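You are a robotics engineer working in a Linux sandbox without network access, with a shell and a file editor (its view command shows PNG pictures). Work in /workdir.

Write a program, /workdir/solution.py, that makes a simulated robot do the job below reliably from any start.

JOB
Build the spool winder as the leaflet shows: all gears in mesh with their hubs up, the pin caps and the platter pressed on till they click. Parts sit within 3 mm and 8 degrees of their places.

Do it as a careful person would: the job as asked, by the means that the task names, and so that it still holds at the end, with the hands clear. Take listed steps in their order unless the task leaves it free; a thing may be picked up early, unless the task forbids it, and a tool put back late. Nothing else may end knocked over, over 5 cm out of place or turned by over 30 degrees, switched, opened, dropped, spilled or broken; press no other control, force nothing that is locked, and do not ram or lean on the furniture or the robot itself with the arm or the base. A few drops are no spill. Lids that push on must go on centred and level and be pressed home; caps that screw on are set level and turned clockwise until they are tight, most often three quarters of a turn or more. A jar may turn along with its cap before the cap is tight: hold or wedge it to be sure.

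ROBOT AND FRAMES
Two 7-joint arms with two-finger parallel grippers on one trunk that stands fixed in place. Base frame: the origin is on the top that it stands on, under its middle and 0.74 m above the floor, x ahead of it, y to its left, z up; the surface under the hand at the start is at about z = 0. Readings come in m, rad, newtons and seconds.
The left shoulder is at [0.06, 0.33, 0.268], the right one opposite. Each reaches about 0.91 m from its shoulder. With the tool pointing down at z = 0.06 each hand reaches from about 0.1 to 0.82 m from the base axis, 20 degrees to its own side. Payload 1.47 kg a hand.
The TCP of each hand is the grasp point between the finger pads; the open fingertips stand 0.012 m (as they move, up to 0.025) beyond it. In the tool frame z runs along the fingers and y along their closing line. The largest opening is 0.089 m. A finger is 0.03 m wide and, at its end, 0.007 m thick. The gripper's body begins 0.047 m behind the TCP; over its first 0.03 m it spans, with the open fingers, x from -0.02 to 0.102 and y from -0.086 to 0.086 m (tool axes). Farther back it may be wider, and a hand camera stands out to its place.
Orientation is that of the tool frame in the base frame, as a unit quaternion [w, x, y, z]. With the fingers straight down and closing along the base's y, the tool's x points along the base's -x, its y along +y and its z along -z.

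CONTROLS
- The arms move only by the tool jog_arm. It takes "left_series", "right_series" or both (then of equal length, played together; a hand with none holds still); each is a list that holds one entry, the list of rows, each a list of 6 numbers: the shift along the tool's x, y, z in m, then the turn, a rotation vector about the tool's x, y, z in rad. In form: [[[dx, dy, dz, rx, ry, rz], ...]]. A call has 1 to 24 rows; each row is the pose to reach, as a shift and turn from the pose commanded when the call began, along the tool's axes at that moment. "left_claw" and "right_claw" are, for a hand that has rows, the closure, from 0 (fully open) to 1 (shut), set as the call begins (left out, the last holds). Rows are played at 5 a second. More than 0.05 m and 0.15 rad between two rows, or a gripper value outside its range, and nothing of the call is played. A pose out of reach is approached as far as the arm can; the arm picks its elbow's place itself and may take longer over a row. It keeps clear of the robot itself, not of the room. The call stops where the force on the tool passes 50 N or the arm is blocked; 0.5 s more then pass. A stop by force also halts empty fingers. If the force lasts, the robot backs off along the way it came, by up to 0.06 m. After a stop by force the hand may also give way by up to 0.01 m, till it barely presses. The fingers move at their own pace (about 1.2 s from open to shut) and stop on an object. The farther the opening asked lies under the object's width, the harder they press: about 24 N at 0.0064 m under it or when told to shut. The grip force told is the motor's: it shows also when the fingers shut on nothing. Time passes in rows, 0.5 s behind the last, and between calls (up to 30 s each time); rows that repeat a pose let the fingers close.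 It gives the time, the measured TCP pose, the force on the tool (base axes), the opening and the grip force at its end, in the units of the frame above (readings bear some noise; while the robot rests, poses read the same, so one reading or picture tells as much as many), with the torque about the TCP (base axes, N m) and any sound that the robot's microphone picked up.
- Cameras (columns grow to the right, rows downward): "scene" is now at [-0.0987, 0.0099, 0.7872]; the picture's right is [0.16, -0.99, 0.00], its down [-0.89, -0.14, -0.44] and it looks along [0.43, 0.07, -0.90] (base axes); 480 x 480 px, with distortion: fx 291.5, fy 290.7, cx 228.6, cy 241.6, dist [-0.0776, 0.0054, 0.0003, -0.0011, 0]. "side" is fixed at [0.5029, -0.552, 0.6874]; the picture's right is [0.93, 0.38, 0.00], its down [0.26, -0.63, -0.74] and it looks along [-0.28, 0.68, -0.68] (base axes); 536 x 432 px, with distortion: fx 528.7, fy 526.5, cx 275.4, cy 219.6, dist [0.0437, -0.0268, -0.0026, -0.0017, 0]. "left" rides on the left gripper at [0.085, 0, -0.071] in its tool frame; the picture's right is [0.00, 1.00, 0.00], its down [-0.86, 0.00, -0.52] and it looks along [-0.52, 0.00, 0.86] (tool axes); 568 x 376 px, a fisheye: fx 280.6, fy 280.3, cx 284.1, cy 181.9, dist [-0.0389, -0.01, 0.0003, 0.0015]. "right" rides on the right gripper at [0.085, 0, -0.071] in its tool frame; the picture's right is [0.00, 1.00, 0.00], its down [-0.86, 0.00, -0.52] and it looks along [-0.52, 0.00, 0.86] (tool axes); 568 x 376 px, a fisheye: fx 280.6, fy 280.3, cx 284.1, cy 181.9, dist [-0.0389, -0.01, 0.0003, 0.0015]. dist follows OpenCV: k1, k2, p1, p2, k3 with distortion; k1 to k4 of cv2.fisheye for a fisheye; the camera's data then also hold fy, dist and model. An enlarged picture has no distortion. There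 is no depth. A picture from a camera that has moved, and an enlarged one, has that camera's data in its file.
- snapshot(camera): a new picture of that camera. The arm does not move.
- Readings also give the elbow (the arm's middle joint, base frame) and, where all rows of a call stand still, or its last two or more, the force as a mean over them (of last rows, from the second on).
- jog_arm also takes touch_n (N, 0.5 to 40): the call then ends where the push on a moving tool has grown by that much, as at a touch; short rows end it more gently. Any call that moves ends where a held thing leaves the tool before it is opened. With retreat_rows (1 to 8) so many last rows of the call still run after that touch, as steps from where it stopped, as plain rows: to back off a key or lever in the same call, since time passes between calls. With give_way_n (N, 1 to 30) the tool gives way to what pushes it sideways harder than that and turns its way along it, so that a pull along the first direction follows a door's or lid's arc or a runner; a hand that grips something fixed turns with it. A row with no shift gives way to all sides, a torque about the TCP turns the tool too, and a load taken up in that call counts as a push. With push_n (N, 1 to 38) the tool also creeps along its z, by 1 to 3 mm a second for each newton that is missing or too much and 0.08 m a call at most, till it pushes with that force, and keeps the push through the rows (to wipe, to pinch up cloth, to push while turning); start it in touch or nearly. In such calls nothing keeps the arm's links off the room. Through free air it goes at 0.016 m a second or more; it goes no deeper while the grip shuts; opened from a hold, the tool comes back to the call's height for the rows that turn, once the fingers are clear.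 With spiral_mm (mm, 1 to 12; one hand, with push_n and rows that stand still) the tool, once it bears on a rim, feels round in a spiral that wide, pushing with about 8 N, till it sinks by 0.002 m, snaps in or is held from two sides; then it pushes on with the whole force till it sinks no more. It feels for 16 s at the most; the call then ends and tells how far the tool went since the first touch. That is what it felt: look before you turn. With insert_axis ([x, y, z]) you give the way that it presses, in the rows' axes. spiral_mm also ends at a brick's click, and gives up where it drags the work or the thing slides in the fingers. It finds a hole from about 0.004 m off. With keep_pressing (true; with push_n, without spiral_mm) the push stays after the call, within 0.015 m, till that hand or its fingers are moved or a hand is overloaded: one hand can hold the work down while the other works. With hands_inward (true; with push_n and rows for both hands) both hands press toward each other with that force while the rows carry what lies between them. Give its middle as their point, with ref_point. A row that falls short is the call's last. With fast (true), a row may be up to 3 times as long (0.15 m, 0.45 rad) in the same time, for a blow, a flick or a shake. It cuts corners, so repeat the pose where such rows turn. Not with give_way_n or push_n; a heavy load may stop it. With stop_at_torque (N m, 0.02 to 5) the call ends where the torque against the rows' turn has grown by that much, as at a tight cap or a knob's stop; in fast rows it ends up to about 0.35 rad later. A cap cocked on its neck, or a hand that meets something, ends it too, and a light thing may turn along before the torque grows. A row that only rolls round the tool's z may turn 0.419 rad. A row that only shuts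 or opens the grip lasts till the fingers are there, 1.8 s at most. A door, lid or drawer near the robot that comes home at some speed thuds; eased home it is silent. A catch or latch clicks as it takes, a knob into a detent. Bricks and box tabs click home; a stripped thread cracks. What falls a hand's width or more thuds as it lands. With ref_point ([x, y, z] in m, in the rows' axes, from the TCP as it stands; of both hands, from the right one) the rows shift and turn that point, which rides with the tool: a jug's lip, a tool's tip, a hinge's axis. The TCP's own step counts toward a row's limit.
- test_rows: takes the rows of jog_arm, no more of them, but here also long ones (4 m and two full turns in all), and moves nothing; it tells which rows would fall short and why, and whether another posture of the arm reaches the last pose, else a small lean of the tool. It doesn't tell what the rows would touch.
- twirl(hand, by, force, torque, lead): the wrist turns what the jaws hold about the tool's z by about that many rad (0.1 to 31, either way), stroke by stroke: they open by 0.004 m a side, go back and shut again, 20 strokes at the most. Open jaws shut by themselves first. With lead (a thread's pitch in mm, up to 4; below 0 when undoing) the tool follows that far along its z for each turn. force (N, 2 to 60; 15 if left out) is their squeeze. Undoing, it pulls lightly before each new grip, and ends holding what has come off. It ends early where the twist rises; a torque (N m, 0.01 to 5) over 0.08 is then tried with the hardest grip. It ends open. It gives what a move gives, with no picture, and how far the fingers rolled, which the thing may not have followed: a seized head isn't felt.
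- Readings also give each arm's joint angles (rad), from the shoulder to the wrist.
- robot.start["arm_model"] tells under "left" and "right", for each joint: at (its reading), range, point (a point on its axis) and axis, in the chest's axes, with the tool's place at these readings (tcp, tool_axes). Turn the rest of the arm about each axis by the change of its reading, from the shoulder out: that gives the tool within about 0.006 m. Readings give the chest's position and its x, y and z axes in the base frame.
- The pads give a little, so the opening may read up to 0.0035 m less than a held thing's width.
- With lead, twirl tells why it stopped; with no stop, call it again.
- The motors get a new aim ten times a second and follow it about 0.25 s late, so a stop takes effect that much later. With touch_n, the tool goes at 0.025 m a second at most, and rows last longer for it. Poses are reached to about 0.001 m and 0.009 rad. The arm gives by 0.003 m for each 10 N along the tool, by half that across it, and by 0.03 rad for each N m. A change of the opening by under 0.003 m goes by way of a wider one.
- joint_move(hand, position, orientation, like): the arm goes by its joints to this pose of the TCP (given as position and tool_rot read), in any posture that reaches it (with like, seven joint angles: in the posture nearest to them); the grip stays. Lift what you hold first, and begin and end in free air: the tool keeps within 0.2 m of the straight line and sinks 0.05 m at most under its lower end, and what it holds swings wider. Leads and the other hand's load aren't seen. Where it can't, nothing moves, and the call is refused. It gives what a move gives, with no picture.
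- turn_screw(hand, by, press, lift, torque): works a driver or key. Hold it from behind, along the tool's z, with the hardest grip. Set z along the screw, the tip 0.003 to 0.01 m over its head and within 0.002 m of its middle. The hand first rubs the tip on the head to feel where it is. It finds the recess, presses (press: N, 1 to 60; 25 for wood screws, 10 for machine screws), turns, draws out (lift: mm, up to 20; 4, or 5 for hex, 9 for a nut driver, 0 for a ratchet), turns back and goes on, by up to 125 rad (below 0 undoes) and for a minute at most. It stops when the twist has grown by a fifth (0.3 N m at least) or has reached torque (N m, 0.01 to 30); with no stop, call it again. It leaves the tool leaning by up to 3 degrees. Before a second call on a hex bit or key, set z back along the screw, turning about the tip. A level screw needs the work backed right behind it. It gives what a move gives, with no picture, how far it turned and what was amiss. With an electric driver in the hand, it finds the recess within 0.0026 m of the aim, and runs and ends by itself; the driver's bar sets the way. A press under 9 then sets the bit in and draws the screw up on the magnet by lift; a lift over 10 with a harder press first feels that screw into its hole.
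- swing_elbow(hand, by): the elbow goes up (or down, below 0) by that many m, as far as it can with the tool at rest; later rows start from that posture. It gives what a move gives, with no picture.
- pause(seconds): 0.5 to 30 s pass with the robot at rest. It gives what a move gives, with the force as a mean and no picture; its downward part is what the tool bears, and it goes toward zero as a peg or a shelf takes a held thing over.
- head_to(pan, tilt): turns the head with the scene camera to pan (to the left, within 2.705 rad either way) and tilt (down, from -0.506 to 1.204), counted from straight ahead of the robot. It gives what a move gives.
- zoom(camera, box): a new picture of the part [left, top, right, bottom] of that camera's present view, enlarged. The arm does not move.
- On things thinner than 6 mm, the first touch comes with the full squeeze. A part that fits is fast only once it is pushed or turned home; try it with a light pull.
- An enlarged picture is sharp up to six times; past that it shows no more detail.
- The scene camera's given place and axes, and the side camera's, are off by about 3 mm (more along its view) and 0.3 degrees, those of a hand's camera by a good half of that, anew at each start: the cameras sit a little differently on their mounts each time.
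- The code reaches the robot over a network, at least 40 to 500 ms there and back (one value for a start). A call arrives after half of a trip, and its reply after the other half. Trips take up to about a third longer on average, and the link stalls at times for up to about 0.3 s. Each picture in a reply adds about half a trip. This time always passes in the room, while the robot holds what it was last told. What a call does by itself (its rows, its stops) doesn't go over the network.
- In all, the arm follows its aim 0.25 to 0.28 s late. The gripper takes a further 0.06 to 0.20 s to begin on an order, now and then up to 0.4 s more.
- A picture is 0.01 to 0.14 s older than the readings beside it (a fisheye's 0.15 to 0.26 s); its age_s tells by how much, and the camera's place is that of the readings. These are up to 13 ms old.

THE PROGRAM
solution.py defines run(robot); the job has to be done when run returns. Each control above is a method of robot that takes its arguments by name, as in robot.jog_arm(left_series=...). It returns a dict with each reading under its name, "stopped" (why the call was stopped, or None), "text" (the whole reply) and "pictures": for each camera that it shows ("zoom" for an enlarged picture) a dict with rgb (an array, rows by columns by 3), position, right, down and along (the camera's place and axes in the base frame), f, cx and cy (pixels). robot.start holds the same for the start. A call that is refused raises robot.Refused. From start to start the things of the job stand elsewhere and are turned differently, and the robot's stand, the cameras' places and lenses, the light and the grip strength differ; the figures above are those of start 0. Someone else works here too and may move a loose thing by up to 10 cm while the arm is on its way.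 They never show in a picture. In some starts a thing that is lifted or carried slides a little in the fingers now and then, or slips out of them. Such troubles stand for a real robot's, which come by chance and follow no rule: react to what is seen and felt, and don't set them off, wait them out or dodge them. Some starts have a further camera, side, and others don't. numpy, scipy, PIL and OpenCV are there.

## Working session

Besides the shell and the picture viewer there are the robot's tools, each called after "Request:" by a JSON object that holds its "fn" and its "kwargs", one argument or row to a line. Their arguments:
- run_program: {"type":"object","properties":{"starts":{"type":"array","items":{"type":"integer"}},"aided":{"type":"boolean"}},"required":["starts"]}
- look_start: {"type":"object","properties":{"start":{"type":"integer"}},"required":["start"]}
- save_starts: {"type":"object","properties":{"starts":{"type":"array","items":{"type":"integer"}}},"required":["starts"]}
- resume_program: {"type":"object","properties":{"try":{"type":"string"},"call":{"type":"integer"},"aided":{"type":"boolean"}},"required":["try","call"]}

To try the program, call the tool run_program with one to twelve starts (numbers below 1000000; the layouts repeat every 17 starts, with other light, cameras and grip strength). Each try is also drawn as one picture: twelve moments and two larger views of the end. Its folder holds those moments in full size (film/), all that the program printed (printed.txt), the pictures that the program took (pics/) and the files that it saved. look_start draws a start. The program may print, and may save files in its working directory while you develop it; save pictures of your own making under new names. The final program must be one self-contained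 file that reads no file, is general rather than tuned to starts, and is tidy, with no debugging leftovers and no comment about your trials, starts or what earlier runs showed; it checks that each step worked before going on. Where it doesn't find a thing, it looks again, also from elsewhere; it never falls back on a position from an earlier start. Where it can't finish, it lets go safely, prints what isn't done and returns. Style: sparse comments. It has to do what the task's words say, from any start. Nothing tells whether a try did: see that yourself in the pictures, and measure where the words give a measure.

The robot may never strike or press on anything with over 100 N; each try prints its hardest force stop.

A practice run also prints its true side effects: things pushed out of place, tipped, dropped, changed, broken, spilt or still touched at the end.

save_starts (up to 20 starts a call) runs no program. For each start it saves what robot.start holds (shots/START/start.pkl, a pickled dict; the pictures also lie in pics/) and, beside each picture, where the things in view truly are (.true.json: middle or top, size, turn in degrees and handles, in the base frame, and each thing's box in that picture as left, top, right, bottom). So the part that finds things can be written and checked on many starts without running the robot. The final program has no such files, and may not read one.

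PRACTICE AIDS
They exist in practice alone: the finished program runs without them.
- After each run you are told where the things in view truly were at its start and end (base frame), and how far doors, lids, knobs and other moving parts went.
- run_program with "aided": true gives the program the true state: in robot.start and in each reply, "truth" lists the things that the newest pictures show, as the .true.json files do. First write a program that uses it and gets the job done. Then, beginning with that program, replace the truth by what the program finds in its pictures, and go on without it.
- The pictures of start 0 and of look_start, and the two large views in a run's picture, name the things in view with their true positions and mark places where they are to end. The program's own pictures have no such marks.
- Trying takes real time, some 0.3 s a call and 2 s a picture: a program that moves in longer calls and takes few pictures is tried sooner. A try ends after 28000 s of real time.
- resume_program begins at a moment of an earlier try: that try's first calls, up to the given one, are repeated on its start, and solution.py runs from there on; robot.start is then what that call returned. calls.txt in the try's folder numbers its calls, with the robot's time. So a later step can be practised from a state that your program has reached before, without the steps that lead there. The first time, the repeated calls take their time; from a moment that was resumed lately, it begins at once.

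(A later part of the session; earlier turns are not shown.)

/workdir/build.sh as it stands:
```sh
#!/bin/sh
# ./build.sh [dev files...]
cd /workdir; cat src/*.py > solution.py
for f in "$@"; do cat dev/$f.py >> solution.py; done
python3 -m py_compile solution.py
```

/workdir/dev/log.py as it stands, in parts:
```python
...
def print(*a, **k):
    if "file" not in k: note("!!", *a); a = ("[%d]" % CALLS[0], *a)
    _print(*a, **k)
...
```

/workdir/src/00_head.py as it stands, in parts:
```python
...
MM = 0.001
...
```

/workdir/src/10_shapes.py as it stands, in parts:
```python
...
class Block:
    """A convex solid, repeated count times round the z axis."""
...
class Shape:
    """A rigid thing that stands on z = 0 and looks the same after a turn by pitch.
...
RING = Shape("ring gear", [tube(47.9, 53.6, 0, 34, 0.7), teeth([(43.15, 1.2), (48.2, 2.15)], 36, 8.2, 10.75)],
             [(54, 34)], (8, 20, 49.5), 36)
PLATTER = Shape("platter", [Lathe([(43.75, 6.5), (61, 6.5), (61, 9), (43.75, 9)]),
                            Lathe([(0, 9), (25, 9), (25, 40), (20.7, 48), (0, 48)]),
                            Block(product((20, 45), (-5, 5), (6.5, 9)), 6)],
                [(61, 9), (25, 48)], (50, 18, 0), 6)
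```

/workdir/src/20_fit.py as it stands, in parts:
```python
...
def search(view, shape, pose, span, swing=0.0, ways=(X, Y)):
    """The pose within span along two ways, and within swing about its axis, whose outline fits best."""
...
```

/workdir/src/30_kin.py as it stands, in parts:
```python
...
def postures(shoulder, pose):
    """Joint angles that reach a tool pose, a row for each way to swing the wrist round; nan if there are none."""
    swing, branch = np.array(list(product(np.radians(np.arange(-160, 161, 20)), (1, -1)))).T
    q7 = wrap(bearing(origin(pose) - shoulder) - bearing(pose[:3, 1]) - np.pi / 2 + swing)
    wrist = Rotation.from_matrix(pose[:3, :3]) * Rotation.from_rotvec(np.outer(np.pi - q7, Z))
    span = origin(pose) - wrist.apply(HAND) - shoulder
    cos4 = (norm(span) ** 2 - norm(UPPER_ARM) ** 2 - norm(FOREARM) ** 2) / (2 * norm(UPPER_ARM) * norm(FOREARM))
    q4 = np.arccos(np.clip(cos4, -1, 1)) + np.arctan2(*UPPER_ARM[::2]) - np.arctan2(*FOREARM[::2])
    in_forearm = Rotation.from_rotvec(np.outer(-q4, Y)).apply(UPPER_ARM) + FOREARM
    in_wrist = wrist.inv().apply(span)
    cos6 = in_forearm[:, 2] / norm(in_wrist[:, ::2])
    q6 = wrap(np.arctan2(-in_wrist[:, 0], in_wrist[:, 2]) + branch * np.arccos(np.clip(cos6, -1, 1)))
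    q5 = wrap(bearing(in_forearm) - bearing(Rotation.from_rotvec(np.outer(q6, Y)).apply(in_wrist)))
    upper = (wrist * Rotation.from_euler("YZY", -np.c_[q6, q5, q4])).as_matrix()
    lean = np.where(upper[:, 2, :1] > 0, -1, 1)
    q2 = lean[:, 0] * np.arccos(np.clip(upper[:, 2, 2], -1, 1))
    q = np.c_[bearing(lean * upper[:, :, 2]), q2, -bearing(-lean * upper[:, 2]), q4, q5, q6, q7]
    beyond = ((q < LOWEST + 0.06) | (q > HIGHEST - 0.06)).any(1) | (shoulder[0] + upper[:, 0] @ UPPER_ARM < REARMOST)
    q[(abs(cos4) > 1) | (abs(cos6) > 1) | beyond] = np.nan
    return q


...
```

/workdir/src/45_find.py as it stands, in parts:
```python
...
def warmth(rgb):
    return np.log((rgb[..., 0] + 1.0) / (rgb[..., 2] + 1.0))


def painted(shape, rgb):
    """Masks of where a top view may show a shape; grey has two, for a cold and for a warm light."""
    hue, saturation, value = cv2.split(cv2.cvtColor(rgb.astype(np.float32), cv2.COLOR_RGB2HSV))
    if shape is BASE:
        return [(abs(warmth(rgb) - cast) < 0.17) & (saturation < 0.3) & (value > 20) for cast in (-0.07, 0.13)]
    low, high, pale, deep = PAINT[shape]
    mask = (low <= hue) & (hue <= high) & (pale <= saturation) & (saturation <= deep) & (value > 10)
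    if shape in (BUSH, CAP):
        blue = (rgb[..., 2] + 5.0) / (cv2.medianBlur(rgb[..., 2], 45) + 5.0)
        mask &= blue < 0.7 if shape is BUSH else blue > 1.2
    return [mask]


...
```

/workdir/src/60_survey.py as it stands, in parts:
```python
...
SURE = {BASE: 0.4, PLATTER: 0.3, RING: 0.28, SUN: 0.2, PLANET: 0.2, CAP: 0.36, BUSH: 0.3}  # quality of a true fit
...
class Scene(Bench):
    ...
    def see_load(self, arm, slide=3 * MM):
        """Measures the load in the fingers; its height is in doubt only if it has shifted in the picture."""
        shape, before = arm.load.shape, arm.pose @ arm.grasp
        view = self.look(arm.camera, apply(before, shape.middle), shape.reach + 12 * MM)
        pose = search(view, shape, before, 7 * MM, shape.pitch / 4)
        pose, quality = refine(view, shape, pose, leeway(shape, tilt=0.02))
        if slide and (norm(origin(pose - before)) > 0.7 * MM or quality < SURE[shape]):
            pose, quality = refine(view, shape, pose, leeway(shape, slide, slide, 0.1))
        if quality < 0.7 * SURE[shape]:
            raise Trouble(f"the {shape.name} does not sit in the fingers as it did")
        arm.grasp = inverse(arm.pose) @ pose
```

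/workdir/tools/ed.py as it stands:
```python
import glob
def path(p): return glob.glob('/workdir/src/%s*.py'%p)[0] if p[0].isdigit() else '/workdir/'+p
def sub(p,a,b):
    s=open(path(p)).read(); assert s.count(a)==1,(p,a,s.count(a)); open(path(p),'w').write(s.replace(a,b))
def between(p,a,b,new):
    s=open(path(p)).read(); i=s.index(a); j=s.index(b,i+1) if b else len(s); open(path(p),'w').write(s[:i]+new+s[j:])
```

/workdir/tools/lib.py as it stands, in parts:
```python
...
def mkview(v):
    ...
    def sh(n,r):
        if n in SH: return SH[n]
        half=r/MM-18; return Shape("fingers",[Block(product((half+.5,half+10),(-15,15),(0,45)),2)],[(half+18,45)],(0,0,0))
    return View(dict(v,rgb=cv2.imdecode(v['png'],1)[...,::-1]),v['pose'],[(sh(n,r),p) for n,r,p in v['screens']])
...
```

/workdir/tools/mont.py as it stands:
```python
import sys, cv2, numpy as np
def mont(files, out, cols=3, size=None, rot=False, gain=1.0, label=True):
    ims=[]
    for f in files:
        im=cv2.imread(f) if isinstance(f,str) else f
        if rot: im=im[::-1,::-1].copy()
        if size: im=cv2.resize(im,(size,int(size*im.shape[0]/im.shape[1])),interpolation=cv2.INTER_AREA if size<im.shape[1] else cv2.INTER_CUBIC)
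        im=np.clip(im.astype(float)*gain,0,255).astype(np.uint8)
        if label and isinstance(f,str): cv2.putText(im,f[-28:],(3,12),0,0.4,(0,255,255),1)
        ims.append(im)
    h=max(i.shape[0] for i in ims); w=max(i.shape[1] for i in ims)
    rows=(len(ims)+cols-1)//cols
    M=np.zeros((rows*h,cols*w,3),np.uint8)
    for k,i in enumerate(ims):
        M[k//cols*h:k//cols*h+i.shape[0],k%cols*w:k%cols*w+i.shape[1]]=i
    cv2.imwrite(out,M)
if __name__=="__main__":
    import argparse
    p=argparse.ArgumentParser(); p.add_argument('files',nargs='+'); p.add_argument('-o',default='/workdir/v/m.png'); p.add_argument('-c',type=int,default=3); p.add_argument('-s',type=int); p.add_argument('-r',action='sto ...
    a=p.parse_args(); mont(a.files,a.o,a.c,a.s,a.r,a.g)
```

```bash
cd /workdir/tools; python3 - <<'E'
from lib import *
import re
for f in sorted(glob.glob('/workdir/runs/0[12][92]*/log.txt')):
    if '012' in f: continue
    q0=None
    for l in open(f):
        m=re.search(r'(joint|jog_a) (l|r) .*-> \[([^\]]*)\].* q \[([^\]]*)\]',l)
        if not m: continue
        p=np.array(m[3].split(),float);q=np.array(m[4].split(),float)
        if m[1]=='joint': q0=q;low=None
        elif q0 is not None:
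            if p[2]<60: low=q
            if p[2]>165 and low is not None:
                if abs(q-q0).max()>.15 or abs(q0[4])>.5: print(f[14:25],l[:4],m[2],p[:2].round(),q0,low,q)
                q0=None
E
```

```text
019_start35   97 l [212. 353.] [ 0.8 -0.7 -0.6  2.7  2.7 -1.1 -1. ] [ 1.  -0.2 -0.9  2.9  2.7 -0.4 -1.1] [ 0.8 -0.7 -0.6  2.7  2.7 -1.1 -1. ]
019_start35  129 l [209. 322.] [ 1.  -0.7 -0.6  2.7  2.7 -1.1 -1.6] [ 1.2 -0.2 -0.9  2.9  2.7 -0.4 -1.7] [ 1.  -0.7 -0.6  2.7  2.7 -1.1 -1.6]
019_start35  215 l [111. 122.] [ 0.  -0.6  0.9  2.5 -2.6 -1.  -1.5] [-0.5 -0.3  1.6  2.7 -2.5 -0.5 -1.5] [ 0.1 -0.6  0.9  2.5 -2.6 -1.  -1.5]
019_start35  328 l [172. 213.] [ 1.7 -0.6 -0.6  2.7  2.7 -1.  -0.4] [ 2.1 -0.2 -1.2  2.8  2.8 -0.4 -0.5] [ 1.8 -0.7 -0.6  2.7  2.7 -1.1 -0.3]
019_start35  363 l [191. 528.] [ 0.4 -0.5 -1.   2.5  2.6 -1.  -0.8] [ 0.9 -0.4 -1.7  2.6  2.5 -0.6 -0.7] [ 0.4 -0.5 -1.   2.5  2.6 -1.  -0.8]
019_start36  263 r [229. 323.] [ 0.8  1.1  1.1  0.9 -0.9  1.5  1.4] [ 0.8  1.2  1.   1.1 -1.   1.3  1.5] [ 0.8  1.1  1.1  1.  -0.9  1.5  1.4]
019_start42  103 l [ 64. 141.] [ 0.5 -0.6  0.7  2.6 -2.7 -1.  -1.5] [-0.1 -0.2  1.4  2.8 -2.6 -0.5 -1.5] [ 0.4 -0.6  0.8  2.6 -2.6 -1.  -1.5]
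022_start55  251 r [233. 258.] [ 0.7  0.8  0.9  1.4 -0.6  1.3 -0.2] [ 0.7  0.9  0.8  1.5 -0.7  1.  -0.1] [ 0.6  0.7  0.9  1.4 -0.6  1.3 -0.2]
022_start55  285 l [241. 412.] [ 0.3 -0.4 -0.6  2.6  2.9 -1.   1.3] [ 0.9 -0.  -1.3  2.7  3.  -0.5  1. ] [ 0.6 -0.5 -0.7  2.6  2.7 -1.   1.4]
022_start56  187 l [177. 171.] [ 2.  -0.5 -0.8  2.6  2.7 -1.   1.6] [ 2.7 -0.2 -1.5  2.7  2.6 -0.5  1.6] [ 2.1 -0.6 -0.8  2.6  2.6 -1.1  1.7]
022_start56  225 l [264. 320.] [-1.1 -0.5  0.8  2.6 -2.7 -1.  -1.4] [-1.8 -0.3  1.6  2.7 -2.6 -0.5 -1.4] [-1.2 -0.6  0.8  2.6 -2.6 -1.  -1.5]
022_start57   95 l [62. 72.] [ 2.5 -1.1 -0.8  2.8 -0.7  1.3 -2.5] [ 2.7 -0.7 -1.4  2.9 -1.1  0.8 -2.4] [ 2.5 -1.1 -0.8  2.8 -0.7  1.3 -2.5]
022_start58  329 r [239. 320.] [ 0.8  1.   1.   1.  -0.8  1.5  1.6] [ 0.8  1.2  1.   1.1 -0.9  1.3  1.7] [ 0.8  1.   1.   1.  -0.8  1.5  1.6]
022_start60  281 r [219. 334.] [ 0.9  1.1  1.1  1.  -0.9  1.5  1.4] [ 0.8  1.2  1.   1.1 -0.9  1.3  1.4] [ 0.9  1.1  1.   0.9 -0.9  1.5  1.4]
022_start61  266 l [242. 404.] [ 0.3 -0.4 -0.5  2.6  2.9 -1.   1.3] [ 0.7 -0.  -1.1  2.7  3.1 -0.5  1. ] [ 0.5 -0.5 -0.7  2.6  2.8 -1.   1.4]
022_start63  170 r [ 145. -122.] [-0.1 -0.5  0.9  2.5 -2.6 -1.  -1.3] [-0.8 -0.3  1.8  2.6 -2.6 -0.5 -1.4] [-0.1 -0.5  0.9  2.5 -2.6 -1.  -1.3]
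022_start64  195 l [ 34. 128.] [ 2.5 -1.3 -0.7  2.9 -0.7  1.5 -2.4] [ 2.5 -0.9 -1.2  3.1 -1.2  1.  -2.3] [ 2.5 -1.3 -0.7  2.9 -0.7  1.5 -2.4]
022_start66  269 r [233. 328.] [ 0.9  1.1  1.1  0.9 -0.9  1.5  1.1] [ 0.8  1.2  1.1  1.1 -1.   1.3  1.2] [ 0.9  1.1  1.1  0.9 -0.9  1.5  1.1]
```

```bash
cd /workdir/tools && python3 - <<'E'
from ed import *
sub('30','np.arange(-160, 161, 20)','np.arange(-140, 141, 20)')
sub('60','if quality < 0.7 * SURE[shape]:','if quality < 0.45 * SURE[shape]:')
sub('45','''        return [(abs(warmth(rgb) - cast) < 0.17) & (saturation < 0.3) & (value > 20) for cast in (-0.07, 0.13)]
''','''        covered = painted(RING, rgb)[0] | painted(PLATTER, rgb)[0]
        return [covered | (abs(warmth(rgb) - cast) < 0.17) & (saturation < 0.3) & (value > 20) for cast in (-0.07, 0.13)]
''')
sub('tools/lib.py','''half=r/MM-18; return Shape("fingers",[Block(product((half+.5,half+10),(-15,15),(0,45)),2)],[(half+18,45)],(0,0,0))''','''half=r/MM-30; return Shape("fingers",[Block([(half + x, y, z) for x, z in ((0.5, -1), (10, -1), (24, 60), (0.5, 60)) for y in (-15, 15)], 2)],[(half+30,60)],(0,0,0))''')
E
cat plan.py | head -40; (OMP_NUM_THREADS=1 python3 plan.py 0 1 2 3 4 5 6 7 8 > /tmp/p1 2>&1 & OMP_NUM_THREADS=1 python3 plan.py 9 10 11 12 13 14 15 16 > /tmp/p2 2>&1; wait); cat /tmp/p1 /tmp/p2 | cut -c1-260
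```

```text
# kinematic mock: runs the real job logic with perfect sight
import sys; sys.path[:0]=['/workdir/tools']
from lib import *
import lib
class Mock:
    Refused=KeyError
    def __init__(s,n): s.start=pickle.load(open(f'/workdir/shots/{n}/start.pkl','rb'))
def one(n):
    b=Builder(Mock(n)); log=[]; N=[0]
    def swing(a,q): a.joints=np.array(q); a.aim=a.pose=tool_pose(a.shoulder,a.joints); N[0]+=1
    def jog(a,goal=None,opening=None,**k):
        if goal is not None: a.aim=a.pose=goal
        if opening is not None: a.opening=opening or b.next_step().shape.grip_width
        a.sounds.append('snap')
    Arm.swing=swing; Arm.jog=jog
    b.see_part=b.see_base=b.see_load=lambda *a,**k:None
    b.confirm=lambda a,p:b.fitted.append(p)
    b.stand_back()
    for sh,p in true_parts(n):
        if sh is BASE: b.base=Part(sh,p); b.base_known=True
        else: b.loose.append(Part(sh,p))
    T={t['name']:t for t in truth(n)}; L=T['spool winder leaflet']; c=L['centre']; dy=round((c[1]-.111)/.05)*.05; dx=round((c[0]-.592)/.05)*.05
    class R: near,far,right,left=.177+dx,.477+dx,-.24+dy,.425+dy
    b.room=R; fx=c[0]-.0965-.21*abs(np.cos(np.radians(L['yaw'])))
    b.bounds=[wall(.485+dy),leaflet(np.array([[fx,c[1]-.22,0],[fx,c[1]+.22,0]])),box(np.eye(4),(.19+dx,-1,0),(.42+dx,-.315+dy,.04))]
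    ap=b.approach
    def approach(st):
        k=N[0]; log.append('%s%s%.0f'%('>' if st.arm.load else ' '+b.next_step().shape.name.split()[-1 if b.next_step().shape is CAP else 0][:4]+':',st.arm.side[0].upper(),st.cost))
        ap(st); lean=180-np.degrees(tilt_of(st.goal))
        log[-1]+=('/%.0f'%lean if lean>1 else '')+('q%.1f'%st.joints[4] if abs(st.joints[4])>.6 else '')+('(%d)'%(N[0]-k) if N[0]-k>3 else '')
    b.approach=approach; t=time.time()
    try:
        while step:=b.next_step(): b.mount(b.fetch(step),step)
    except Trouble as e: log.append(' !!! %s %s'%(e,[origin(p.pose)[:2] for p in b.loose if p.shape is step.shape]))
    return '%d %.0fs'%(n,time.time()-t)+''.join(log)
if __name__=='__main__':
    from multiprocessing import Pool
    for r in Pool(2).imap(one,list(map(int,sys.argv[1:])) or range(17)): print(r,flush=True)
0 20s sun:L1>L4 bush:R3(5)>R7 bush:R8>R6 bush:L3/16>L3/16 bush:R1>R6 plan:R1>R4 plan:R1>R5 plan:L1>L7 cap:R3>R4 cap:R4>R4 cap:R7>R4 ring:R3>R1 plat:L3>L2
1 16s sun:L1>L4 bush:L1>L6 bush:L11q-2.7(7)>L8(7) bush:L11q-2.7(7)>L7(7) plan:L1>L5 plan:L2>L5 plan:L8q2.6(7)>L6(7) cap:L3>L4 cap:L3>L4 cap:L11q-2.7(7)>L5(7) ring:L7q-2.6(7)>L2(8) plat:L1>L1
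2 17s sun:R1>R3 bush:R1>R7 bush:R1>R7 bush:R6/32>R4/32 bush:R1>R7 plan:R0>R5 plan:R1>R7 plan:R3>R7 cap:R3>R4 cap:R3>R5 cap:R4>R5 ring:R6q-0.9>R2(4) plat:L1>L3
3 17s sun:R3>R7 bush:L1>L8 bush:L2>L8 bush:R1>R9 plan:L1>L5 plan:L1>L6 plan:R2>R9 cap:L3>L4 cap:L3>L6 cap:R3>R6 ring:L4(5)>L2 plat:L2>L3
4 19s sun:L1>L6 bush:R1>R7 bush:R1>R7 bush:R3>R8 plan:R1>R6 plan:R1>R6 plan:R1>R5 cap:R3>R4 cap:R4>R4 cap:R6q-0.6>R5 ring:L4/32>L3/32 ring:R0>R1 plat:L1>L3
5 21s sun:L1>L5 bush:L1>L7 bush:L1>L7 bush:L5>L7 plan:L1>L5 plan:L8q-2.7(7)>L5(7) plan:L8q2.6(7)>L7(7) cap:L4>L4 cap:L16q-2.5(7)>L4(7) cap:R5/16(5)>R7/16 cap:L3>L4 ring:L8q-2.7(8)>L2(8) plat:L0>L1
6 17s sun:R1>R5 bush:L1>L6 bush:R1>R7 bush:R4/32>R4/32 bush:L1>L7 plan:L0>L5 plan:R1>R6 plan:R3>R7 cap:L3>L4 cap:L3>L4 cap:R3>R5 ring:L8>L2 plat:L1>L1
7 15s sun:R3>R5 bush:R1>R7 bush:R1>R7 bush:R3>R9 plan:R1>R6 plan:R2>R6 plan:R5/32>R4/32 plan:R1>R8 cap:R3>R4 cap:R3>R5 cap:R8>R6 ring:R6q-0.9>R2 plat:L2>L8q2.6(8)
8 10s sun:L13q2.7(8)>L13q-2.7(16) bush:L1(7)>L14q-2.7(7) bush:L1(7)>L14q-2.7(7) bush:L2(7)>L19q-2.6(7) plan:L1(7)>L13q-2.7(7) plan:L1(7)>L12q-2.7(7) plan:L3(7)>L18q-2.7(7) cap:L3(7)>L11q-2.7(7) cap:L3(7)>L11q-2.7(7) cap:L9(8)>L15q-2.7(8) ring:L1(7)>L9q-2.6(7) 
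9 16s sun:L3>L3 bush:R1>R7 bush:R1>R7 bush:R1>R7 plan:L0>L6 plan:L1>L7 plan:R5(4)>R5 cap:L3>L4 cap:R3>R4 cap:R4>R4 ring:R8q-1.1(4)>R2(4) plat:L1>L2
10 20s sun:R8(5)>R4 bush:R1>R7 bush:R1>R7 bush:R8>R7 plan:R1>R4 plan:R1>R6 plan:L1>L7 cap:R3>R4 cap:R3>R4 cap:R4>R4 ring:R5/32>R3/32 ring:R0>R2 plat:L3>L3
11 14s sun:R8(6)>R3 bush:R1>R6 bush:R3>R7 bush:R7>R7 plan:R0>R5 plan:L1>L7 plan:R1>R5 cap:R3>R4 cap:R3>R5 cap:R4>R5 ring:L6>L2 plat:L0>L2
12 19s sun:R1>R3 bush:R1>R6 bush:R2>R6 bush:R2>R7 plan:R1>R4 plan:R2>R5 plan:R8q-2.6(7)>R6(7) cap:R3>R4 cap:R3>R4 cap:R10q2.6(7)>R5(7) ring:R3>R1 plat:R3/16>R2/16 plat:R0>R1
13 17s sun:L1>L9 bush:R1>R8 bush:L1>L9 bush:R1>R9q-0.6 plan:R1>R7 plan:L1>L7 plan:R15 !!! no way was found for the right arm [array([0.03, 0.13])]
14 19s sun:R4/32>R3/32 sun:L1>L3 bush:L1>L7 bush:L1>L7 bush:L1>L8 plan:L1>L6 plan:R1>R6 plan:R1>R6 cap:R3>R4 cap:L3>L4 cap:L3>L5 ring:R2(4)>R2 plat:L1>L1
15 16s sun:R1>R4 bush:R1>R7 bush:R1>R8 bush:R1>R8 plan:R1>R5 plan:R1>R7 plan:R1>R8 cap:R3>R4 cap:R3>R5 cap:R4>R6 ring:R7q-1.0>R2(4) plat:L1>L8q2.6(7)
16 16s sun:R1>R3 bush:R1>R7 bush:R1>R6 bush:L1>L11 plan:R1>R5 plan:R1>R6 plan:R5>R5 cap:R3>R4 cap:R3>R4 cap:R6>R5 ring:L5/32>L3/32 ring:R0>R2 plat:L4>L4
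```

```bash
cd /workdir && ./build.sh log
```

```text
(no output)
```

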